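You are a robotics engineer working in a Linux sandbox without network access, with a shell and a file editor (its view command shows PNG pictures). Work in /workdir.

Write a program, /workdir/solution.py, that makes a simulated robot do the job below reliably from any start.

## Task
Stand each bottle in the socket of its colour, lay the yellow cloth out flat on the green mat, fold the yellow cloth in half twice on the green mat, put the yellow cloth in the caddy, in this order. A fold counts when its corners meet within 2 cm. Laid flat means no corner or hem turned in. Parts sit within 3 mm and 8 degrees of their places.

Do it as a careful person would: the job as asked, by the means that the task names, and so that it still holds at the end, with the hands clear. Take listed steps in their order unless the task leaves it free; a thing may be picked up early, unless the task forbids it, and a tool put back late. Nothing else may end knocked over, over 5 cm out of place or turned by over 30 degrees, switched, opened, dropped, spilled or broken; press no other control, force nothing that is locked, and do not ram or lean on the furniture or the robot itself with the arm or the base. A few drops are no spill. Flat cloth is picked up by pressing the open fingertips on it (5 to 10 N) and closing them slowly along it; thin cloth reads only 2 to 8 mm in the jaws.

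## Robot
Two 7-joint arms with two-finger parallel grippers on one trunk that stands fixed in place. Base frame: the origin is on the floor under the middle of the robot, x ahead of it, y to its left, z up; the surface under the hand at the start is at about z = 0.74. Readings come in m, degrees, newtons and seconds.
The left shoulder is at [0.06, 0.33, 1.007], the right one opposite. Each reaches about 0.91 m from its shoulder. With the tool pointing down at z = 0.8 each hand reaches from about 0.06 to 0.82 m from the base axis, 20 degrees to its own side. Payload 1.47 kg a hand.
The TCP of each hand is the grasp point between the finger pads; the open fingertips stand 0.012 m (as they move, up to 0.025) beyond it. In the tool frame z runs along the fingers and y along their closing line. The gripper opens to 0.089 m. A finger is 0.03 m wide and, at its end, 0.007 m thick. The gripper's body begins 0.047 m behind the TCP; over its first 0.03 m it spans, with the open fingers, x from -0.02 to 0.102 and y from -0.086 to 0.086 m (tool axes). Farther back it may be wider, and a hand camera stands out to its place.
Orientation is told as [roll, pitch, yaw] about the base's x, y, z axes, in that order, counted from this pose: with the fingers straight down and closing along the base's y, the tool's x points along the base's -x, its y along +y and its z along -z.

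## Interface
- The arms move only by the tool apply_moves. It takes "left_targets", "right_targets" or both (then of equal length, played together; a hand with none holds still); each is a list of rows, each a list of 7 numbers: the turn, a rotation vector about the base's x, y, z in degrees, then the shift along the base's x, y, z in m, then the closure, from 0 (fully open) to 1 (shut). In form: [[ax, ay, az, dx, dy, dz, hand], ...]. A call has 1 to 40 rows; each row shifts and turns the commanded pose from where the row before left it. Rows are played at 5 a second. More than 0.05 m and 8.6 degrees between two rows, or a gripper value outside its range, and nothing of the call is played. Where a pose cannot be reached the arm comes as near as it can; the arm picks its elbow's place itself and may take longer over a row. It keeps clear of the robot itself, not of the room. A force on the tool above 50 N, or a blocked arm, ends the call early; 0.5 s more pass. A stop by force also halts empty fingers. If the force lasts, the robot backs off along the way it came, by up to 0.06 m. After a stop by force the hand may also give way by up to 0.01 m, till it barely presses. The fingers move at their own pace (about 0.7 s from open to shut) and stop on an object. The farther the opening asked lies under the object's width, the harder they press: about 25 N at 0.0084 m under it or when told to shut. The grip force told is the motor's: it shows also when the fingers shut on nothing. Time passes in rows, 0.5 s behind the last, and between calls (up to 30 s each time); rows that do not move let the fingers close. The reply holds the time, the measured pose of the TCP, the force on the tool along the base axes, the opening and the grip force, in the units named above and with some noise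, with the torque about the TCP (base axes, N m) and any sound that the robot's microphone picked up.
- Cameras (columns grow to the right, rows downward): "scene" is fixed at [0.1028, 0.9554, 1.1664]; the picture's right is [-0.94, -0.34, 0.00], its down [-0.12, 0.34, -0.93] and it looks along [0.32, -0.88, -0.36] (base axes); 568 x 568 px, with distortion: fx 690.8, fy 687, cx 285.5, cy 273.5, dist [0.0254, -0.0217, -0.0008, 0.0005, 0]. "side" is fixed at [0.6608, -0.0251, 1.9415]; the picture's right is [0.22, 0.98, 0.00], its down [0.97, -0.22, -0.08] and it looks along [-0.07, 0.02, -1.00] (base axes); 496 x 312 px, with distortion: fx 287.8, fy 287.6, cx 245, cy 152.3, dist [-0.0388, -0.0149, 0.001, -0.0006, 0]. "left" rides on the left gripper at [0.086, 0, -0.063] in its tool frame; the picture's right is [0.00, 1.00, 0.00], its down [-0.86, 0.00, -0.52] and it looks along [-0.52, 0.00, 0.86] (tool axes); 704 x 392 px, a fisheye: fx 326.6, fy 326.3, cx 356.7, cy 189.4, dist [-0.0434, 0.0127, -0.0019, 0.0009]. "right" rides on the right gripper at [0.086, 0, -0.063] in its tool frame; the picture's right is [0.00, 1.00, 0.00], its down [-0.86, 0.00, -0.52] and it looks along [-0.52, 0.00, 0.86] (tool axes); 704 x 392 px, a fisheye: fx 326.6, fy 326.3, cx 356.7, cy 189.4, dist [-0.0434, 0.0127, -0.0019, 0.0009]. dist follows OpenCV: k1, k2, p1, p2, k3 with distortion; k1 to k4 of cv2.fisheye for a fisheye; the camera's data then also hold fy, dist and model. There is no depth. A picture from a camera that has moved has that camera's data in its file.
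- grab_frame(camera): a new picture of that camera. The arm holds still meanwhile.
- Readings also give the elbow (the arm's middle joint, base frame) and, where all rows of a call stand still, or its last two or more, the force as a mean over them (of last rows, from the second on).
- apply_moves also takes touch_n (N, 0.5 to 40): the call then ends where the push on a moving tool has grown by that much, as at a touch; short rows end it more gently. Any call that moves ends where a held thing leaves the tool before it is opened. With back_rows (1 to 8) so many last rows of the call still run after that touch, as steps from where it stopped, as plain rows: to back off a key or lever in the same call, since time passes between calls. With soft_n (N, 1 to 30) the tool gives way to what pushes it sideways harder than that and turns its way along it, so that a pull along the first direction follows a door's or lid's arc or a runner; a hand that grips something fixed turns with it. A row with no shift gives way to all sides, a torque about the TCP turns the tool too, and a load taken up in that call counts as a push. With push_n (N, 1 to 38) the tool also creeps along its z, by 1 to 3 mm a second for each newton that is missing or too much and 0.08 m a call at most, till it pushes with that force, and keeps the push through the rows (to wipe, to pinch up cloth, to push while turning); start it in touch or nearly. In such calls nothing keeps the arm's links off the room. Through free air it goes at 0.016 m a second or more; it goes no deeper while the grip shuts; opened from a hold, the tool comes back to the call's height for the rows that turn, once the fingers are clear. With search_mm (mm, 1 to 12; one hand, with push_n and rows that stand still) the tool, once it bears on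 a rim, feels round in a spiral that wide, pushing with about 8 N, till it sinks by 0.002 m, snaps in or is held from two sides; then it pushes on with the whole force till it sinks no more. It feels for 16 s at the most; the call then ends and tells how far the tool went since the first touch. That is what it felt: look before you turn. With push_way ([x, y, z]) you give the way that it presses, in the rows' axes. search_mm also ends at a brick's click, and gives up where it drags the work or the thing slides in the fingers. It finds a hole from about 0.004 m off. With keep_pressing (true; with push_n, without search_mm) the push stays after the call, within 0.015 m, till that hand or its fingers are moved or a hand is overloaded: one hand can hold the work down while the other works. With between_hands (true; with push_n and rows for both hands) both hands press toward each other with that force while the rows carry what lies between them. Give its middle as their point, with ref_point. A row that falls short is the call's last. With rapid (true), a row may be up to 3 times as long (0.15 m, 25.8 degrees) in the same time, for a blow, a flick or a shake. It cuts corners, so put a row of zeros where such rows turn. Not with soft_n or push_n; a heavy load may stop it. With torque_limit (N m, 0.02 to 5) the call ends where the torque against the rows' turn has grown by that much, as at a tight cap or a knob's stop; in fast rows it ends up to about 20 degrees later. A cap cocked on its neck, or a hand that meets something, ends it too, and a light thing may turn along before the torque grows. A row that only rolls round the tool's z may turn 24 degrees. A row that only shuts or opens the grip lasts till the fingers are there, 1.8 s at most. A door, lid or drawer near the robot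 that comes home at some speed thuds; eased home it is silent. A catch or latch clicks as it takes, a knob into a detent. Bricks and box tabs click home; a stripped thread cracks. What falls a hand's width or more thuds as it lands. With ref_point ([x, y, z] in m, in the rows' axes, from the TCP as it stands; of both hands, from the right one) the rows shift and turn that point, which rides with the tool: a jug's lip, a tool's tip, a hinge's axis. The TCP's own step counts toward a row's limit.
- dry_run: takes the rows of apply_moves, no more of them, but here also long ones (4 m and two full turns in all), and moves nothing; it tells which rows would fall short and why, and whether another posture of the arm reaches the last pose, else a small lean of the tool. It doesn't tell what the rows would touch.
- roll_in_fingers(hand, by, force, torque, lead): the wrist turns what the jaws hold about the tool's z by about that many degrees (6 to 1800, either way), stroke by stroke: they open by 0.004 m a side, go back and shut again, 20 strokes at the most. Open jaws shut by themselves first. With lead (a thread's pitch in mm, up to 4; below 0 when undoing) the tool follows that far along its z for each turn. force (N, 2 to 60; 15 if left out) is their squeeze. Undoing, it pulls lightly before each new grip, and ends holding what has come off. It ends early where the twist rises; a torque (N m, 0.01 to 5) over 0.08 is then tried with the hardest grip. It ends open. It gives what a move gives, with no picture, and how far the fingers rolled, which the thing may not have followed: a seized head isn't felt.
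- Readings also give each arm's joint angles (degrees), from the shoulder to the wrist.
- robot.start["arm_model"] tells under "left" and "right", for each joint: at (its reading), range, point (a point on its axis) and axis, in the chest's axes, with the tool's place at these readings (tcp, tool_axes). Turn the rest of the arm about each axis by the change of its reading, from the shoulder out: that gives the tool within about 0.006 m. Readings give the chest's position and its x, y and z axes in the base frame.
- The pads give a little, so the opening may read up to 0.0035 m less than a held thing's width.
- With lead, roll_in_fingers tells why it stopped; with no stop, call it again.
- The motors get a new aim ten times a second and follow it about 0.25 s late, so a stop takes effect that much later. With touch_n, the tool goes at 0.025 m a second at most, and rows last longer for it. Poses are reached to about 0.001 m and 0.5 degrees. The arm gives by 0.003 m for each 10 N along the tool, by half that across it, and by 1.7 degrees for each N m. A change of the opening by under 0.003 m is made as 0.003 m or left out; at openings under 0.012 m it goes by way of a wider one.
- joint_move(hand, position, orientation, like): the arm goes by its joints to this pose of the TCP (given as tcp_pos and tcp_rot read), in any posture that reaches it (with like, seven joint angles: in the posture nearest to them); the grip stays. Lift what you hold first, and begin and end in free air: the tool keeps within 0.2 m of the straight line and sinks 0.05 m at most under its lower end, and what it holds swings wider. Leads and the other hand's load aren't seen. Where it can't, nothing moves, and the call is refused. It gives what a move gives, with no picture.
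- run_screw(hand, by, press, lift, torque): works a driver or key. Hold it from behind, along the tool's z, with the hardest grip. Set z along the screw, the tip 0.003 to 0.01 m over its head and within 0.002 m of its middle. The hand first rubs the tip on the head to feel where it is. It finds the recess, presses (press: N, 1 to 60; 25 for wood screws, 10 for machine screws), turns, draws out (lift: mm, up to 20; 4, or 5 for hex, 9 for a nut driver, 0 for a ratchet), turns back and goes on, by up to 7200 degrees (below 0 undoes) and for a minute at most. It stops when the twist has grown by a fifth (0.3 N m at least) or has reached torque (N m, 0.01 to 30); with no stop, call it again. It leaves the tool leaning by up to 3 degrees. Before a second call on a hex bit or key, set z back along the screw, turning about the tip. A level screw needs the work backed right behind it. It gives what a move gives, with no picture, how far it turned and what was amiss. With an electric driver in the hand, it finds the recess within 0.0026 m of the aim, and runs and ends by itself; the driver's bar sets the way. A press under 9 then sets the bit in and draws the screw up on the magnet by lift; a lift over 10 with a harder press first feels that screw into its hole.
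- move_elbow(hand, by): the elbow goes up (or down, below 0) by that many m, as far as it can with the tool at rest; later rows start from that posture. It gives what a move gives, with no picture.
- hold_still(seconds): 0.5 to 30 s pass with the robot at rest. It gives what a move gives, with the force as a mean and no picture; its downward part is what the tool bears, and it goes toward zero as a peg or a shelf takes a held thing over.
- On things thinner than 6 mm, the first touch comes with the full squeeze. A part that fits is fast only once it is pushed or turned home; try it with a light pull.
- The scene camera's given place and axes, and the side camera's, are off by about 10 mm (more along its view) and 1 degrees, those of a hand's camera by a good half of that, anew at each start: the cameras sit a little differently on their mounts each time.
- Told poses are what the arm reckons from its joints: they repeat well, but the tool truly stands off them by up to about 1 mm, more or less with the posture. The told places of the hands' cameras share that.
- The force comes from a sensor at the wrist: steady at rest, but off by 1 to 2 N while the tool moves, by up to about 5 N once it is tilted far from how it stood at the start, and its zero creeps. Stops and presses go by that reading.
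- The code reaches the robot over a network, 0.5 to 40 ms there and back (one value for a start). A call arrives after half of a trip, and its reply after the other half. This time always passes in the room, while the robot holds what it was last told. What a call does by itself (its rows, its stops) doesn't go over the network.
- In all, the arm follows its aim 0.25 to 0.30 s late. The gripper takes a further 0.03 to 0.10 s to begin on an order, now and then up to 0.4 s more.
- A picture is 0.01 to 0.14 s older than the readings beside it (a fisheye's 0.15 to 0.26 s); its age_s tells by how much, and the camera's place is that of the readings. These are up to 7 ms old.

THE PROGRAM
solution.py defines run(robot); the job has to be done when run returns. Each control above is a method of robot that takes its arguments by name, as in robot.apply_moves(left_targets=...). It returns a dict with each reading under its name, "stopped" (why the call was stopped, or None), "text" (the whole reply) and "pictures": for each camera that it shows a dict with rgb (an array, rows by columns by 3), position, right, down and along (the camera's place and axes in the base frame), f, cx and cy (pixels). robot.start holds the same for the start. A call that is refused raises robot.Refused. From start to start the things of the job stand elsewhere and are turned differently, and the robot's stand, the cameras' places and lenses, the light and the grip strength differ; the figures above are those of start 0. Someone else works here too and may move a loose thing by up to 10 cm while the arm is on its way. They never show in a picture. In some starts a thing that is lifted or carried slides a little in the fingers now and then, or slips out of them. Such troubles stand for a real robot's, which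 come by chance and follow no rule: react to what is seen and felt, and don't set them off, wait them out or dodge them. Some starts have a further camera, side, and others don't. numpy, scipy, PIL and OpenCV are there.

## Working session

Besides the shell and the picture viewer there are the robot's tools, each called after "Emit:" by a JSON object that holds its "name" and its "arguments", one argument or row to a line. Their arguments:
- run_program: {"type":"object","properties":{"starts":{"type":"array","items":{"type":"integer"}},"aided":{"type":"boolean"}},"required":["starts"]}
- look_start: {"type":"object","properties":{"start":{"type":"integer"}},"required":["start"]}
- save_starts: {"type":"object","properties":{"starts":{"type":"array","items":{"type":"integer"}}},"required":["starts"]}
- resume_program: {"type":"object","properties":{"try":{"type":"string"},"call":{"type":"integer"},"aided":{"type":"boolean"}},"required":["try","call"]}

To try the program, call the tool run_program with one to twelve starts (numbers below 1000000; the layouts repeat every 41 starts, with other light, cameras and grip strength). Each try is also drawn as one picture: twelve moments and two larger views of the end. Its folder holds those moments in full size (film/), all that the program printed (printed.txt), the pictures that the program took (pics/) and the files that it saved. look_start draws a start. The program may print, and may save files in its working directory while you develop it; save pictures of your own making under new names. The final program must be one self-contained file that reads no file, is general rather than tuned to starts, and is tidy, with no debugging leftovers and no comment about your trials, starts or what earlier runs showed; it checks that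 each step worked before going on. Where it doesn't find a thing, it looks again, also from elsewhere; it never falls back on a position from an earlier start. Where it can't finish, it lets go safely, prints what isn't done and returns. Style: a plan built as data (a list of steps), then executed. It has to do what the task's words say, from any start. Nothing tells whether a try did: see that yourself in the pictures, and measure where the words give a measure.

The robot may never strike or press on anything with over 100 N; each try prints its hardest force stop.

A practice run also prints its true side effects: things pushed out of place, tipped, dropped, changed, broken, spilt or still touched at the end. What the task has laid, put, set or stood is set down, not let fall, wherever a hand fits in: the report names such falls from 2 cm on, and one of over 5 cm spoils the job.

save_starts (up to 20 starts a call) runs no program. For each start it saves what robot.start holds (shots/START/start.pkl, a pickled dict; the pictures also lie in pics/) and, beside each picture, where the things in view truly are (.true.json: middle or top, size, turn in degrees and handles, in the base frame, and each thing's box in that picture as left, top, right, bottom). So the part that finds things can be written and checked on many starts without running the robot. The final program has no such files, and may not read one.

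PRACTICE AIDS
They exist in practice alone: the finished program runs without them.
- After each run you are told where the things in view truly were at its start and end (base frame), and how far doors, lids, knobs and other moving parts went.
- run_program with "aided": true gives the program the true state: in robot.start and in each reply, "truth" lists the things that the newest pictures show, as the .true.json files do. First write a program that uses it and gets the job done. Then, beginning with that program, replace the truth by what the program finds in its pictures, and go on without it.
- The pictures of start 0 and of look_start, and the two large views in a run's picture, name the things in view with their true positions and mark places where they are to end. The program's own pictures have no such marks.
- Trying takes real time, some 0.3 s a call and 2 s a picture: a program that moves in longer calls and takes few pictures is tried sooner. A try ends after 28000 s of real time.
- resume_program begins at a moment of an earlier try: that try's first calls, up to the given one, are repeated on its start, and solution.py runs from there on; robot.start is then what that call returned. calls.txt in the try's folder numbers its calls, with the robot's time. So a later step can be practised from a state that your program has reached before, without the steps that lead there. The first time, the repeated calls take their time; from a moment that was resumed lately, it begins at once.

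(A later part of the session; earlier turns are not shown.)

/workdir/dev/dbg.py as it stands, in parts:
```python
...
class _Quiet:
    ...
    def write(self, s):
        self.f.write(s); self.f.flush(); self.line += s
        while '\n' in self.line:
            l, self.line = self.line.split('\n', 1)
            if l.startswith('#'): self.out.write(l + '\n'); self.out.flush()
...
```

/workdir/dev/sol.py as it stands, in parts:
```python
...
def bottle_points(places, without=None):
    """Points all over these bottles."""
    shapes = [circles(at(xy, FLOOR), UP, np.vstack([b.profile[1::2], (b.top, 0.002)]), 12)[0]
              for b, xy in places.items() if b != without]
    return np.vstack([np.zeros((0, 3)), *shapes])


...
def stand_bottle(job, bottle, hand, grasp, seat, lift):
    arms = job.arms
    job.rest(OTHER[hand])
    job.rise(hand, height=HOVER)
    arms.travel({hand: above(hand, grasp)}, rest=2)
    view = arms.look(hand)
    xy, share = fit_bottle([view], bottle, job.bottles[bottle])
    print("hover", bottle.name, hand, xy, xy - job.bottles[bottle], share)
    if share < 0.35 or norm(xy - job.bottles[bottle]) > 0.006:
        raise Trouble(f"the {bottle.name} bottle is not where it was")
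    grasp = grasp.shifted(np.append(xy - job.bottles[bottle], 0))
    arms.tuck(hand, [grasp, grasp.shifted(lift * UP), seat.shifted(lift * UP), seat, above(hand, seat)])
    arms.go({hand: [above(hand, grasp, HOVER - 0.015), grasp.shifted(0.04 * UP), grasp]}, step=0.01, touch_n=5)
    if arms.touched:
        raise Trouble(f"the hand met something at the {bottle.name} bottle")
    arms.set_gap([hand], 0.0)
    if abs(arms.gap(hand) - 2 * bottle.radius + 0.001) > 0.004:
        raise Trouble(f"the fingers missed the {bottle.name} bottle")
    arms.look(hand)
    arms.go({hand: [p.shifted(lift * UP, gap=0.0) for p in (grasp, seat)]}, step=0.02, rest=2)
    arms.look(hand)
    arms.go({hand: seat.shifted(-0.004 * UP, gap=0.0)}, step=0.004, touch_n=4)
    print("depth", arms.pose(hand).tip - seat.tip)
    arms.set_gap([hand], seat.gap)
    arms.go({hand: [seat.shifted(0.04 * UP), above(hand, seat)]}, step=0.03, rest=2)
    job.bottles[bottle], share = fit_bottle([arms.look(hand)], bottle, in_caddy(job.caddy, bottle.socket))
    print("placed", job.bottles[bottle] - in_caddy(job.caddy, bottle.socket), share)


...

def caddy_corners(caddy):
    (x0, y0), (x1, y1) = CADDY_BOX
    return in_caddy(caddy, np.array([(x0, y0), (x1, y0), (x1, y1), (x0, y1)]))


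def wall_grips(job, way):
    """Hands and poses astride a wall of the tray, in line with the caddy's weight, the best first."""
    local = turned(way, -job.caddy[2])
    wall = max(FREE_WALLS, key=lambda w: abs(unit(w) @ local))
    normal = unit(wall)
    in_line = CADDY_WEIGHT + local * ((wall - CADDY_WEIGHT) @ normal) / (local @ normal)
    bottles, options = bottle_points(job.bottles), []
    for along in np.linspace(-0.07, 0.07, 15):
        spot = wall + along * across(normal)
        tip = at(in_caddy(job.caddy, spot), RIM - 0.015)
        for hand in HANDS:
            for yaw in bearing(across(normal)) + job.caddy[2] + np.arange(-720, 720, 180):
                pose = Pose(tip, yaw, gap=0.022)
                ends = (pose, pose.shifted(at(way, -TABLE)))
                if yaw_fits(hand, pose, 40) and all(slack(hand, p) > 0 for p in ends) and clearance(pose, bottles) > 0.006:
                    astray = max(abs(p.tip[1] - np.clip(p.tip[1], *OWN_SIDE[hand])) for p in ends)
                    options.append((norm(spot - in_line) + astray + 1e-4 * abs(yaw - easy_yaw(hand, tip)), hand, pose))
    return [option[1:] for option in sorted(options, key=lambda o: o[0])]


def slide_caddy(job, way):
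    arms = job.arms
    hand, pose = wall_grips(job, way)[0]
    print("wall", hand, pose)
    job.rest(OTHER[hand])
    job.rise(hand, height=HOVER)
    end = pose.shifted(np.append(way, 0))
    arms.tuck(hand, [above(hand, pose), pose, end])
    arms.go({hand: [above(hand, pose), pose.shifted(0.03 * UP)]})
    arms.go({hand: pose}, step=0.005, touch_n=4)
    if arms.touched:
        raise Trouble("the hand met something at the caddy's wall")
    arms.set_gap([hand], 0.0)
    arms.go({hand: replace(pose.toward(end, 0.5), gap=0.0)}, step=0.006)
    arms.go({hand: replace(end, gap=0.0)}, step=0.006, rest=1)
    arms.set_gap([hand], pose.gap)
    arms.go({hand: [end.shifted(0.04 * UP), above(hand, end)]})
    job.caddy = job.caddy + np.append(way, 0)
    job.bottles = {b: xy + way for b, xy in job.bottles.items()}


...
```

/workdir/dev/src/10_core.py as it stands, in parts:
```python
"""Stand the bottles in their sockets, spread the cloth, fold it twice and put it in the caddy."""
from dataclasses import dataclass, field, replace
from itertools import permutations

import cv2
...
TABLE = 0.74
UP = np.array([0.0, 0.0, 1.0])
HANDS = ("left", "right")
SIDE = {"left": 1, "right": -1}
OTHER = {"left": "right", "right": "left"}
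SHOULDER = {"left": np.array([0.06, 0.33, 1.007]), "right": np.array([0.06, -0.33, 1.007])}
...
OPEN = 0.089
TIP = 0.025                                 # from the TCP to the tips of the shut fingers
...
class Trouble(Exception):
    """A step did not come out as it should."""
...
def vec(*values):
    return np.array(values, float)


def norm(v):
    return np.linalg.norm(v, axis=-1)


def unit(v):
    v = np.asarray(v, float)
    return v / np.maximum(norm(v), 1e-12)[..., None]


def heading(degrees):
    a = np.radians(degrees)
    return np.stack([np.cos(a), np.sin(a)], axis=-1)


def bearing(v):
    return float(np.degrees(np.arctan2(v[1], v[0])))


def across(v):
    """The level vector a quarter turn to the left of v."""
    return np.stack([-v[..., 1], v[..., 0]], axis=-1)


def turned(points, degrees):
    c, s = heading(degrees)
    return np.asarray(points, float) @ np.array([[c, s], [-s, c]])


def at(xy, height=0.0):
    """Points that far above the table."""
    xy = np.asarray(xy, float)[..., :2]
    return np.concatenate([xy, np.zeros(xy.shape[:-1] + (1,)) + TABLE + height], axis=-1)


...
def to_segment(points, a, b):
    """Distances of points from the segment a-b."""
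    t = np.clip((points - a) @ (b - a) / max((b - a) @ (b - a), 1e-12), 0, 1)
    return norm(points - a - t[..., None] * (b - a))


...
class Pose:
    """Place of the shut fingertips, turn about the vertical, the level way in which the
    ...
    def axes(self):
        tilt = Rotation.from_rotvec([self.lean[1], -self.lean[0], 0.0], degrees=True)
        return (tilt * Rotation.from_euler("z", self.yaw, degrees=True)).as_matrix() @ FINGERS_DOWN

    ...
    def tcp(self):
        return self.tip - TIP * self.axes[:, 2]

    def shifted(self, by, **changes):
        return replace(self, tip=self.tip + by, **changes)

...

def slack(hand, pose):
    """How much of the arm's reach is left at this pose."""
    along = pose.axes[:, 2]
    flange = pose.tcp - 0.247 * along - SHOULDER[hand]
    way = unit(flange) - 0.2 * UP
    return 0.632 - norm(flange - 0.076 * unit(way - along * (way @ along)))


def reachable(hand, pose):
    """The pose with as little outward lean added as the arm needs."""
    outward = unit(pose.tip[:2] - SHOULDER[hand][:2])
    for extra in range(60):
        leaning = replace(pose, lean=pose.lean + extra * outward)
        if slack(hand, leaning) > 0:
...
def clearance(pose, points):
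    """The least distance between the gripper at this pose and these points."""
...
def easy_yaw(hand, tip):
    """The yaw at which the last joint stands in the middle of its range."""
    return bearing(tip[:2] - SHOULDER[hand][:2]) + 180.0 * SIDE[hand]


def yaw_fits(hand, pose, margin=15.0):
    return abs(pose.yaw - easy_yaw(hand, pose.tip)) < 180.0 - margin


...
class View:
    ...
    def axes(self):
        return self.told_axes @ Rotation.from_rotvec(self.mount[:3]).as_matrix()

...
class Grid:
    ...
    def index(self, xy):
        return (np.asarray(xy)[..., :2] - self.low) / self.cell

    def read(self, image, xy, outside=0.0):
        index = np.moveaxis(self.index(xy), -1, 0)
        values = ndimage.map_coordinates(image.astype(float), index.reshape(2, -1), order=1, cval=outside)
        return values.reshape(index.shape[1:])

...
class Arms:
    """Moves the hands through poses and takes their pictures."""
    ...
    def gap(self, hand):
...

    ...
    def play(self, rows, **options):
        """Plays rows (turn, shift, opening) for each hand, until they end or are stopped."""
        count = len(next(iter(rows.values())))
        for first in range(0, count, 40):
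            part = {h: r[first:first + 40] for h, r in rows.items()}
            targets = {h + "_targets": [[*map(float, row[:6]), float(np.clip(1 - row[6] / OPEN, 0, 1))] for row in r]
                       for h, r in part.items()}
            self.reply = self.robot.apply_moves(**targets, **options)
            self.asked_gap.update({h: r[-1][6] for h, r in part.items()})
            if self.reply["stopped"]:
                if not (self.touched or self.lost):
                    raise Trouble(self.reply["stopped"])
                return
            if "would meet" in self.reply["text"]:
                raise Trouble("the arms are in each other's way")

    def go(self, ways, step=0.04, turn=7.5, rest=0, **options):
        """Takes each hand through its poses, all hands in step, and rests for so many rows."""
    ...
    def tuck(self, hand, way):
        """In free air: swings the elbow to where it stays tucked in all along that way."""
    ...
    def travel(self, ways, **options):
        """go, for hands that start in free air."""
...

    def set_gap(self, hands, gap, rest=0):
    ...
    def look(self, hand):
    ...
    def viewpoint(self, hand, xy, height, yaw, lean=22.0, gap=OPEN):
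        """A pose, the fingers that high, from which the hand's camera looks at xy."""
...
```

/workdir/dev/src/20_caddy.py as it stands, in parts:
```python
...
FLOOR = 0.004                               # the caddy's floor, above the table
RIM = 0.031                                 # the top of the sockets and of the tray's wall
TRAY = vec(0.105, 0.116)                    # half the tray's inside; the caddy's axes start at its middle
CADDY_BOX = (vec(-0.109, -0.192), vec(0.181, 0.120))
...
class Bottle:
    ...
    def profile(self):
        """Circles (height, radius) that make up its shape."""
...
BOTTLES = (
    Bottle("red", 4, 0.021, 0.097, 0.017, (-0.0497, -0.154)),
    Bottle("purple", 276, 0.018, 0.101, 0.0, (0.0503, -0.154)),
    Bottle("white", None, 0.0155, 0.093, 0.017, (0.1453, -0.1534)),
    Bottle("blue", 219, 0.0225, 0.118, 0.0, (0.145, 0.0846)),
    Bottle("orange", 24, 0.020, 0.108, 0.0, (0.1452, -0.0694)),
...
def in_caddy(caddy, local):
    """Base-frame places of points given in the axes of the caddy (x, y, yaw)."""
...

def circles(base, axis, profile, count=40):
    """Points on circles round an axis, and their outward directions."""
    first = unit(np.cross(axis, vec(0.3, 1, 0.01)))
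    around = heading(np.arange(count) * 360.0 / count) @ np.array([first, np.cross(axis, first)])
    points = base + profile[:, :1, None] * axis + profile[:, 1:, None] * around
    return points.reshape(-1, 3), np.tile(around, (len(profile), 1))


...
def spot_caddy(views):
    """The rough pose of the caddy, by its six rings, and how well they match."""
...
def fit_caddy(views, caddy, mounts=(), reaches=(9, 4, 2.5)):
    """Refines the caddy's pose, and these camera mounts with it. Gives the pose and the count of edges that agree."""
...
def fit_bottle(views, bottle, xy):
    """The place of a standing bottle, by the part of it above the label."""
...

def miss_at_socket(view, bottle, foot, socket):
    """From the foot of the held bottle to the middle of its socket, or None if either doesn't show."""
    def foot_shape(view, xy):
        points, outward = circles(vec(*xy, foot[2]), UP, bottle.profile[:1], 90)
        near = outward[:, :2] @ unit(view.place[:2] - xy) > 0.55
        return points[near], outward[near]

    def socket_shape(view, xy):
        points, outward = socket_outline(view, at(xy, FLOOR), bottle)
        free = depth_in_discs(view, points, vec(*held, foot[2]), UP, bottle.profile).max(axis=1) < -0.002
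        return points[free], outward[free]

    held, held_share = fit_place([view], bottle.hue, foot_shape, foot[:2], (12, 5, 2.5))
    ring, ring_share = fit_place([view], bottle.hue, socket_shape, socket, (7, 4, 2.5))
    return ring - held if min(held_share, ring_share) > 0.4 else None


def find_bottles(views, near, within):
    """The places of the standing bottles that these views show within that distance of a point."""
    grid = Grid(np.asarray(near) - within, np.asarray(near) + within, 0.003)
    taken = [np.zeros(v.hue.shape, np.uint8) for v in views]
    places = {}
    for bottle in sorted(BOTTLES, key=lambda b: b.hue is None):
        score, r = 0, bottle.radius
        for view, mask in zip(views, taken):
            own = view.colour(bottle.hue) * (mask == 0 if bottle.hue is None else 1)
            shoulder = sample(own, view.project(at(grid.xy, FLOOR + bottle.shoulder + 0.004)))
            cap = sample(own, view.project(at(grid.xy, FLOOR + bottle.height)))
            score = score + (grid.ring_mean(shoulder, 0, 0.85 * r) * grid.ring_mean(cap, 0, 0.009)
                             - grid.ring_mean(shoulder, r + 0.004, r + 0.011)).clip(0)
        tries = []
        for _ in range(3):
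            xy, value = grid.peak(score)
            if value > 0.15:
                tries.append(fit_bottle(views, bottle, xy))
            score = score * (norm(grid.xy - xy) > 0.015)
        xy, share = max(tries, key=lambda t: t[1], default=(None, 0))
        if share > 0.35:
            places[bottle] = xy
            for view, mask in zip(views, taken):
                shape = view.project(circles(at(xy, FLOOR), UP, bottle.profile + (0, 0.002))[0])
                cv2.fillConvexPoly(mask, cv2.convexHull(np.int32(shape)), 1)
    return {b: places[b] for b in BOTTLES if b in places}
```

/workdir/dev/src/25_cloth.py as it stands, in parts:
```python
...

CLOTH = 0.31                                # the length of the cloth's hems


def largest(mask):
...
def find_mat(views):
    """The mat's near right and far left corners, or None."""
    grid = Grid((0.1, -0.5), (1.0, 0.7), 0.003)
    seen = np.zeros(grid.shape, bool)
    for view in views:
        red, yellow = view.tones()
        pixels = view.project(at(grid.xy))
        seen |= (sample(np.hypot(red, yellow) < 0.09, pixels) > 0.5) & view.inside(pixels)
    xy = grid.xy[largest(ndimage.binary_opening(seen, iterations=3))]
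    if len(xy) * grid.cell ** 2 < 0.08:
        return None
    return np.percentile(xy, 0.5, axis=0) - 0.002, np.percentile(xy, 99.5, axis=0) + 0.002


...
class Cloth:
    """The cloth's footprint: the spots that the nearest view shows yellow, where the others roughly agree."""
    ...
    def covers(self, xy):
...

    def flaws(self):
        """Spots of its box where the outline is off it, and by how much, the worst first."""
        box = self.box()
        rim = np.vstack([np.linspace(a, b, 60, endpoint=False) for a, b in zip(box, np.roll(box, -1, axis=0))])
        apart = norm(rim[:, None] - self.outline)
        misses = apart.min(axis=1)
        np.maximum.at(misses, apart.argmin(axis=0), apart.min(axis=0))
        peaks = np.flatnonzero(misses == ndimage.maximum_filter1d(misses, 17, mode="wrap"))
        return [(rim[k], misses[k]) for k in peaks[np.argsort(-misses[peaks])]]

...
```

```bash
cd /workdir/dev; cp -r src src_v1; python3 - <<'E'
p='/workdir/dev/src/10_core.py'; s=open(p).read()
s=s.replace('''from dataclasses import dataclass, field, replace
from itertools import permutations
''','''from collections import Counter
from contextlib import suppress
from dataclasses import dataclass, field, replace
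from itertools import permutations
from typing import Callable
''')
s=s.replace('''def slack(hand, pose):
    """How much of the arm's reach is left at this pose."""
    along = pose.axes[:, 2]
    flange = pose.tcp - 0.247 * along - SHOULDER[hand]
    way = unit(flange) - 0.2 * UP
    return 0.632 - norm(flange - 0.076 * unit(way - along * (way @ along)))


def reachable(hand, pose):
    """The pose with as little outward lean added as the arm needs."""
    outward = unit(pose.tip[:2] - SHOULDER[hand][:2])
    for extra in range(60):
''','''def extension(hand, pose):
    """The distance from the shoulder to the wrist at this pose."""
    along = pose.axes[:, 2]
    flange = pose.tcp - 0.247 * along - SHOULDER[hand]
    way = unit(flange) - 0.2 * UP
    return norm(flange - 0.076 * unit(way - along * (way @ along)))


def slack(hand, pose):
    """How much farther the arm could stretch or fold at this pose."""
    length = extension(hand, pose)
    return min(0.632 - length, length - 0.18)


def reachable(hand, pose):
    """The pose with as little lean, away from the shoulder or toward it, added as the arm needs."""
    outward = unit(pose.tip[:2] - SHOULDER[hand][:2]) * np.sign(extension(hand, pose) - 0.4)
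    for extra in range(60):
''')
s=s.replace('''            if "would meet" in self.reply["text"]:
                raise Trouble("the arms are in each other's way")
''','''            if "would meet" in self.reply["text"] or "out of reach" in self.reply["text"]:
                raise Trouble("an arm fell short of its way")
''')
open(p,'w').write(s)

p='/workdir/dev/src/20_caddy.py'; s=open(p).read()
a=s.index('def miss_at_socket'); b=s.index('def find_bottles')
s=s[:a]+s[b:]
s=s.replace('''def circles(base, axis, profile, count=40):''','''def caddy_corners(caddy):
    (x0, y0), (x1, y1) = CADDY_BOX
    return in_caddy(caddy, np.array([(x0, y0), (x1, y0), (x1, y1), (x0, y1)]))


def circles(base, axis, profile, count=40):''')
open(p,'w').write(s)

p='/workdir/dev/src/25_cloth.py'; s=open(p).read()
s=s.replace('''CLOTH = 0.31                                # the length of the cloth's hems
''','''CLOTH = 0.31                                # the length of the cloth's hems
MAT = vec(0.54, 0.75)
''')
s=s.replace('''    """The mat's near right and far left corners, or None."""''','''    """The mat's near right and far left corners, by its near and left edges, or None."""''')
s=s.replace('''    return np.percentile(xy, 0.5, axis=0) - 0.002, np.percentile(xy, 99.5, axis=0) + 0.002
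''','''    near_right = vec(np.percentile(xy[:, 0], 0.5) - 0.002, np.percentile(xy[:, 1], 99.5) + 0.002 - MAT[1])
    return near_right, near_right + MAT
''')
a=s.index('    def flaws(self):')
s=s[:a]+'''    def flaw(self):
        """How far the outline is off its box at the worst."""
        box = self.box()
        rim = np.vstack([np.linspace(a, b, 100, endpoint=False) for a, b in zip(box, np.roll(box, -1, axis=0))])
        apart = norm(rim[:, None] - self.outline)
        return max(apart.min(axis=0).max(), apart.min(axis=1).max())

    def sides(self):
        """The lengths of its box's sides, the shortest first."""
        box = self.box()
        return np.sort(norm(box - np.roll(box, 1, axis=0)))

    def fits(self, width, length, under, over, flaw):
        """Whether it is a rectangle of that size, within these bounds."""
        beyond = self.sides() - (width, width, length, length)
        return self.whole and beyond.min() > -under and beyond.max() < over and self.flaw() < flaw
'''
open(p,'w').write(s)
E
cat > src/30_job.py <<'E'


# ---------------------------------------------------------------- the job

OWN_SIDE = {"left": (0.0, 0.6), "right": (-0.3, 0.15)}     # the y's at which a hand clears the resting one
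HOVER = 0.145                               # fingertips that high clear every bottle
OUTLOOKS = ((0.0, 0.0), (-0.06, -0.06), (0.05, 0.05))       # where to look from next, when a look has not done


def above(hand, pose, height=HOVER):
    return reachable(hand, replace(pose, tip=at(pose.tip, height)))


class Job:
    """What is known of the table, and the hands that work on it."""

    def __init__(self, robot):
        self.arms = Arms(robot)
        self.mat = None
        self.caddy = None
        self.home = None                    # where the caddy stood at first
        self.bottles = {}
        self.cloth = None
        self.surveys = 0
        self.spreads = []                   # the cloth's area before each spreading
        self.drawn_back = False

    def rest_pose(self, hand):
        tip = vec(0.36, 0.46, 0.98) if hand == "left" else vec(0.27, -0.32, 1.0)
        return Pose(tip, 180.0 * SIDE[hand], vec(0, 0), OPEN)

    def rise(self, *hands, height=0.2):
        poses = {h: self.arms.pose(h) for h in hands}
        low = {h: above(h, p, height) for h, p in poses.items() if p.tip[2] < TABLE + height - 0.005}
        if low:
            self.arms.travel(low)

    def rest(self, hand):
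        if norm(self.arms.pose(hand).tip - self.rest_pose(hand).tip) > 0.02:
            self.rise(hand)
            self.arms.travel({hand: self.rest_pose(hand)})

    def look_from(self, hand, xy, height=0.2, yaw=180.0):
        self.rest(OTHER[hand])
        self.rise(hand)
        pose = self.arms.viewpoint(hand, xy, height, yaw * SIDE[hand])
        pose.tip[1] = np.clip(pose.tip[1], *OWN_SIDE[hand])
        self.arms.travel({hand: reachable(hand, pose)}, rest=2)
        return self.arms.look(hand)

    def look_with_both(self, xy, apart, gap):
        self.rise(*HANDS)
        self.arms.travel({h: self.arms.viewpoint(h, xy + vec(0, SIDE[h] * apart / 2), 0.3, 180.0 * SIDE[h], gap=gap)
                          for h in HANDS}, rest=2)
        return [self.arms.look(h) for h in HANDS]

    def look_at_cloth(self, xy=None):
        """Looks at the cloth from both hands, again and from elsewhere until all of it shows."""
        lane = self.mat[0] + (0.2, MAT[1] - 0.2)
        xy = xy if xy is not None else self.cloth.middle if self.cloth else lane
        self.cloth = None
        for aside in (*OUTLOOKS, (0.0, -0.25), (0.0, 0.0)):
            aim = np.clip(xy + aside, (0.34, -0.05), (0.6, 0.4))
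            cloth = Cloth(self.look_with_both(aim, 0.3, 0.014), self.mat)
            if cloth.found:
                self.cloth, xy = cloth, cloth.middle
                if cloth.whole:
                    break
        if not self.cloth:
            raise Trouble("the cloth is not to be seen")


def survey(job):
    """Finds the mat, the caddy and the bottles, and sets the hands' cameras right by the caddy's rings."""
    aside = vec(*OUTLOOKS[job.surveys % len(OUTLOOKS)])
    job.surveys += 1
    job.bottles = {}
    views = job.look_with_both(vec(0.52, 0.05) + aside, 0.4, OPEN)
    guesses = [caddy for caddy in (job.caddy, spot_caddy(views)) if caddy is not None]
    job.caddy = None
    if not guesses:
        raise Trouble("the caddy is not to be seen")
    caddy, _ = max((fit_caddy(views, guess) for guess in guesses), key=lambda fit: fit[1])
    middle = in_caddy(caddy, (0.04, -0.04)) + aside / 2
    for hand in HANDS[::-1]:
        for yaw, outward in ((250, 0.06), (160, 0.0), (70, 0.0)):
            views.append(job.look_from(hand, middle + vec(0, outward * SIDE[hand]), yaw=yaw))
    caddy, edges = fit_caddy(views, caddy, list(job.arms.mount.values()))
    job.mat = find_mat(views[:2])
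    if edges < 200 or job.mat is None:
        raise Trouble("the caddy or the mat is not to be seen")
    job.caddy, job.home = caddy, caddy if job.home is None else job.home
    job.bottles = find_bottles(views[2:], caddy[:2], 0.3)


def surveyed(job):
    return len(job.bottles) == len(BOTTLES)
E
cat > src/40_bottles.py <<'E'


# ---------------------------------------------------------------- the bottles

LOW_CARRY, HIGH_CARRY = 0.035, 0.135        # lifts that clear the caddy's rim, and the other bottles


def bottle_points(places, without=None):
    """Points all over these bottles."""
    shapes = [circles(at(xy, FLOOR), UP, np.vstack([b.profile[1::2], (b.top, 0.002)]), 12)[0]
              for b, xy in places.items() if b != without]
    return np.vstack([np.zeros((0, 3)), *shapes])


@dataclass
class Hold:
    """A hand round an upright bottle at xy, leaning about its closing line."""
    bottle: Bottle
    xy: np.ndarray
    yaw: float
    lean: float

    def pose(self, lift=0.0, shut=False):
        pose = Pose(vec(0, 0, 0), self.yaw, self.lean * heading(self.yaw), 0.0 if shut else 2 * self.bottle.radius + 0.016)
        return replace(pose, tip=at(self.xy, max(FLOOR + self.bottle.top - 0.040, 0.068) + lift) + TIP * pose.axes[:, 2])

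    def toward(self, other, t):
        return replace(self, xy=self.xy + t * (other.xy - self.xy), yaw=self.yaw + t * (other.yaw - self.yaw))


def plan_carry(job, bottle, lift):
    """The hand and its holds at the bottle and at the socket that leave the most room, or None."""
    source, target = job.bottles[bottle], in_caddy(job.caddy, bottle.socket)
    others = bottle_points(job.bottles, bottle)
    if lift < HIGH_CARRY and any(to_segment(xy, source, target) < b.radius + bottle.radius + 0.008
                                 for b, xy in job.bottles.items() if b != bottle):
        return None
    options = []
    for hand in HANDS:
        astray = max(abs(y - np.clip(y, *OWN_SIDE[hand])) for y in (source[1], target[1]))
        for lean in (0, -12, 12, -24, 24):
            ends = []
            for xy in (source, target):
                holds = [Hold(bottle, xy, yaw * SIDE[hand], lean) for yaw in range(0, 360, 15)]
                holds = [h for h in holds if yaw_fits(hand, h.pose(), 50) and slack(hand, h.pose(lift)) > 0.004]
                ends.append([(min(clearance(h.pose(), others), 0.012), h) for h in holds])
            options += [(min(a, b) + 0.1 * (a + b) - 2e-5 * abs(p.yaw - q.yaw) - 2e-4 * abs(lean) - 0.2 * astray
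                         - 1e-5 * abs(p.yaw - easy_yaw(hand, source)), hand, p, q)
                        for a, p in ends[0] for b, q in ends[1] if min(a, b) > 0.002]
    for _, hand, grasp, seat in sorted(options, key=lambda o: -o[0])[:40]:
        way = (replace(grasp.toward(seat, t).pose(lift), gap=2 * bottle.radius) for t in np.linspace(0, 1, 10))
        if all(clearance(pose, others) > 0.004 for pose in way):
            return hand, grasp, seat, lift
    return None


def seated(job, bottle):
    return bottle in job.bottles and norm(job.bottles[bottle] - in_caddy(job.caddy, bottle.socket)) < 0.005


def grips(arms, hand, bottle):
    return abs(arms.gap(hand) - 2 * bottle.radius) < 0.004


def take_bottle(job, hand, grasp, way):
    """Looks at the bottle once more from over it and grips it. Gives the hold."""
    arms, bottle = job.arms, grasp.bottle
    job.rest(OTHER[hand])
    job.rise(hand, height=HOVER)
    arms.travel({hand: above(hand, grasp.pose())}, rest=2)
    xy, share = fit_bottle([arms.look(hand)], bottle, job.bottles.pop(bottle))
    if share < 0.35 or norm(xy - grasp.xy) > 0.006:
        raise Trouble(f"the {bottle.name} bottle is not where it was")
    grasp = replace(grasp, xy=xy)
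    arms.tuck(hand, [grasp.pose(), *way])
    arms.go({hand: [above(hand, grasp.pose(), HOVER - 0.015), grasp.pose(0.04), grasp.pose()]}, step=0.01, touch_n=5)
    if arms.touched:
        raise Trouble(f"the hand met something at the {bottle.name} bottle")
    arms.set_gap([hand], 0.0)
    if not grips(arms, hand, bottle):
        raise Trouble(f"the fingers missed the {bottle.name} bottle")
    return grasp


def leave_bottle(job, hand, hold):
    """Opens, rises and looks where the bottle stands."""
    arms, pose = job.arms, replace(job.arms.pose(hand), gap=hold.pose().gap)
    arms.set_gap([hand], pose.gap, rest=2)
    arms.go({hand: [pose.shifted(0.04 * UP), above(hand, pose, max(HOVER, pose.tip[2] - TABLE + 0.04))]}, step=0.02, rest=2)
    xy, share = fit_bottle([arms.look(hand)], hold.bottle, hold.xy)
    if share > 0.35:
        job.bottles[hold.bottle] = xy


def carry_bottle(job, hand, grasp, seat, lift):
    """Takes the bottle over its socket, gently and feeling for it. Gives the share of the way that it came."""
    arms, way = job.arms, seat.xy - grasp.xy
    arms.go({hand: grasp.pose(lift, True)}, step=0.012)
    legs = int(max(norm(way) / 0.035, abs(seat.yaw - grasp.yaw) / 40)) + 1
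    for leg in range(legs):
        if arms.touched or not grips(arms, hand, grasp.bottle):
            break
        arms.go({hand: grasp.toward(seat, (leg + 1) / legs).pose(lift, True)}, step=0.005, touch_n=2.5)
    return np.clip((arms.pose(hand).tcp[:2] - grasp.xy) @ way / (way @ way), 0, 1)


def stand_bottle(job):
    """Stands the bottle that is easiest to get at in its socket."""
    arms, waiting = job.arms, [b for b in job.bottles if not seated(job, b)]
    plans = (plan_carry(job, b, lift) for lift in (LOW_CARRY, HIGH_CARRY) for b in waiting)
    hand, grasp, seat, lift = next(filter(None, plans), (None,) * 4)
    if hand is None:
        raise Trouble("the hands can't get at any bottle")
    grasp = take_bottle(job, hand, grasp, [grasp.pose(lift), seat.pose(lift), seat.pose(), above(hand, seat.pose())])
    share, length = carry_bottle(job, hand, grasp, seat, lift), norm(seat.xy - grasp.xy)
    if (1 - share) * length < 0.005:
        arms.go({hand: seat.pose(-0.004, True)}, step=0.004, touch_n=4)
        if arms.pose(hand).tip[2] > seat.pose(0.015).tip[2] and grips(arms, hand, seat.bottle):
            arms.play({hand: [[0] * 7] * 3}, push_n=8, push_way=[0, 0, -1], search_mm=6)
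        leave_bottle(job, hand, seat)
        return
    room = TRAY - grasp.bottle.radius - 0.006
    share = max(share - 0.01 / length * arms.touched, 0)
    while share > 0 and (abs(turned(grasp.toward(seat, share).xy - job.caddy[:2], -job.caddy[2])) > room).any():
        share = max(share - 0.02, 0)
    spot = grasp.toward(seat, share)
    if holds(job, hand):
        arms.go({hand: spot.pose(lift + 0.004, True)}, step=0.005)
        arms.go({hand: spot.pose(-0.004, True)}, step=0.004, touch_n=3)
    leave_bottle(job, hand, spot)
    raise Trouble(f"the {spot.bottle.name} bottle slid in the fingers")


def bottles_stand(job):
    return all(seated(job, bottle) for bottle in BOTTLES)
E
cat > src/45_room.py <<'E'


# ---------------------------------------------------------------- making room

FREE_WALLS = (vec(-0.107, 0.0), vec(0.0, 0.118))        # the middles of the tray's walls that no socket stands at
CADDY_WEIGHT = vec(0.06, -0.05)                         # its centre of mass with the bottles in their sockets
LANE_WIDTH = CLOTH + 0.10


def wall_grips(job, way):
    """Hands and poses astride a wall of the tray, in line with the caddy's weight, the best first."""
    local = turned(way, -job.caddy[2])
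    wall = max(FREE_WALLS, key=lambda w: abs(unit(w) @ local))
    normal = unit(wall)
    in_line = CADDY_WEIGHT + local * ((wall - CADDY_WEIGHT) @ normal) / (local @ normal)
    bottles, options = bottle_points(job.bottles), []
    for along in np.linspace(-0.07, 0.07, 15):
        spot = wall + along * across(normal)
        tip = at(in_caddy(job.caddy, spot), RIM - 0.015)
        near_cloth = job.cloth.covers(tip[:2] + np.outer([0.02, 0.03], [1, 1])[:, None] * heading(np.arange(0, 360, 30))).any()
        for hand in HANDS:
            for yaw in bearing(across(normal)) + job.caddy[2] + np.arange(-720, 720, 180):
                pose = Pose(tip, yaw, gap=0.022)
                ends = (pose, pose.shifted(np.append(way, 0)))
                if yaw_fits(hand, pose, 40) and all(slack(hand, p) > 0 for p in ends) and clearance(pose, bottles) > 0.006:
                    astray = max(abs(p.tip[1] - np.clip(p.tip[1], *OWN_SIDE[hand])) for p in ends)
                    cost = norm(spot - in_line) + astray + 0.1 * near_cloth + 1e-4 * abs(yaw - easy_yaw(hand, tip))
                    options.append((cost, hand, pose))
    return [option[1:] for option in sorted(options, key=lambda o: o[0])]


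def slide_caddy(job, way):
    """Takes the caddy by its wall, slides it that far and looks where it has come to."""
    arms, grips_found = job.arms, wall_grips(job, way)
    if not grips_found:
        raise Trouble("the hands can't get at the caddy's wall")
    hand, pose = grips_found[0]
    job.rest(OTHER[hand])
    job.rise(hand, height=HOVER)
    end = pose.shifted(np.append(way, 0))
    arms.tuck(hand, [above(hand, pose), pose, end])
    arms.go({hand: [above(hand, pose), pose.shifted(0.03 * UP)]})
    arms.go({hand: pose}, step=0.005, touch_n=4)
    if arms.touched:
        raise Trouble("the hand met something at the caddy's wall")
    arms.set_gap([hand], 0.0)
    job.bottles = {}
    arms.go({hand: replace(end, gap=0.0)}, step=0.006, rest=1)
    arms.set_gap([hand], pose.gap)
    arms.go({hand: [end.shifted(0.04 * UP), above(hand, end)]})
    caddy = job.caddy + np.append(way, 0)
    views = [job.look_from(hand, in_caddy(caddy, (0.04, -0.04)), yaw=yaw) for yaw in (150, 220)]
    job.caddy, _ = fit_caddy(views, caddy)
    places = {bottle: fit_bottle(views, bottle, in_caddy(job.caddy, bottle.socket)) for bottle in BOTTLES}
    job.bottles = {bottle: xy for bottle, (xy, share) in places.items() if share > 0.35}


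def room_wanted(job):
    """How far to the right the caddy has to go to leave the cloth a lane."""
    ys = caddy_corners(job.caddy)[:, 1]
    return min(ys.max() - (job.mat[1][1] - LANE_WIDTH), ys.min() - job.mat[0][1] + 0.003)


def make_room(job):
    job.look_at_cloth()
    slide_caddy(job, vec(0, -room_wanted(job)))


def has_room(job):
    return bottles_stand(job) and room_wanted(job) < 0.012


def put_caddy_back(job):
    slide_caddy(job, (job.home - job.caddy)[:2])


def caddy_is_back(job):
    return bottles_stand(job) and folded_twice(job) and norm((job.home - job.caddy)[:2]) < 0.015
E
grep -h "^caddy" ../runs/038*/log.txt | cut -c1-60 | awk 'NR%2==0' | head -12
```

```text
caddy [ 0.3757 -0.1408  0.0513] 2532 {'left': array([-0.0101
caddy [  0.6171   0.101  273.8048] 2912 {'left': array([ 0.0
caddy [ 0.4248 -0.0402 -0.0737] 2823 {'left': array([-0.0008
caddy [  0.4871   0.0788 272.2104] 2788 {'left': array([-0.0
caddy [  0.4813  -0.0072 174.8617] 2317 {'left': array([-0.0
caddy [ 0.423 -0.041  0.   ] 4.698014259338379
caddy [ 0.48  -0.035  0.   ] 5.399003982543945
caddy [  0.465  -0.002 183.   ] 4.17609977722168
caddy [ 0.483 -0.047  0.   ] 5.359127998352051
caddy [ 0.432 -0.032  0.   ] 4.617703437805176
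caddy [ 0.372 -0.041  3.   ] 4.5044097900390625
```

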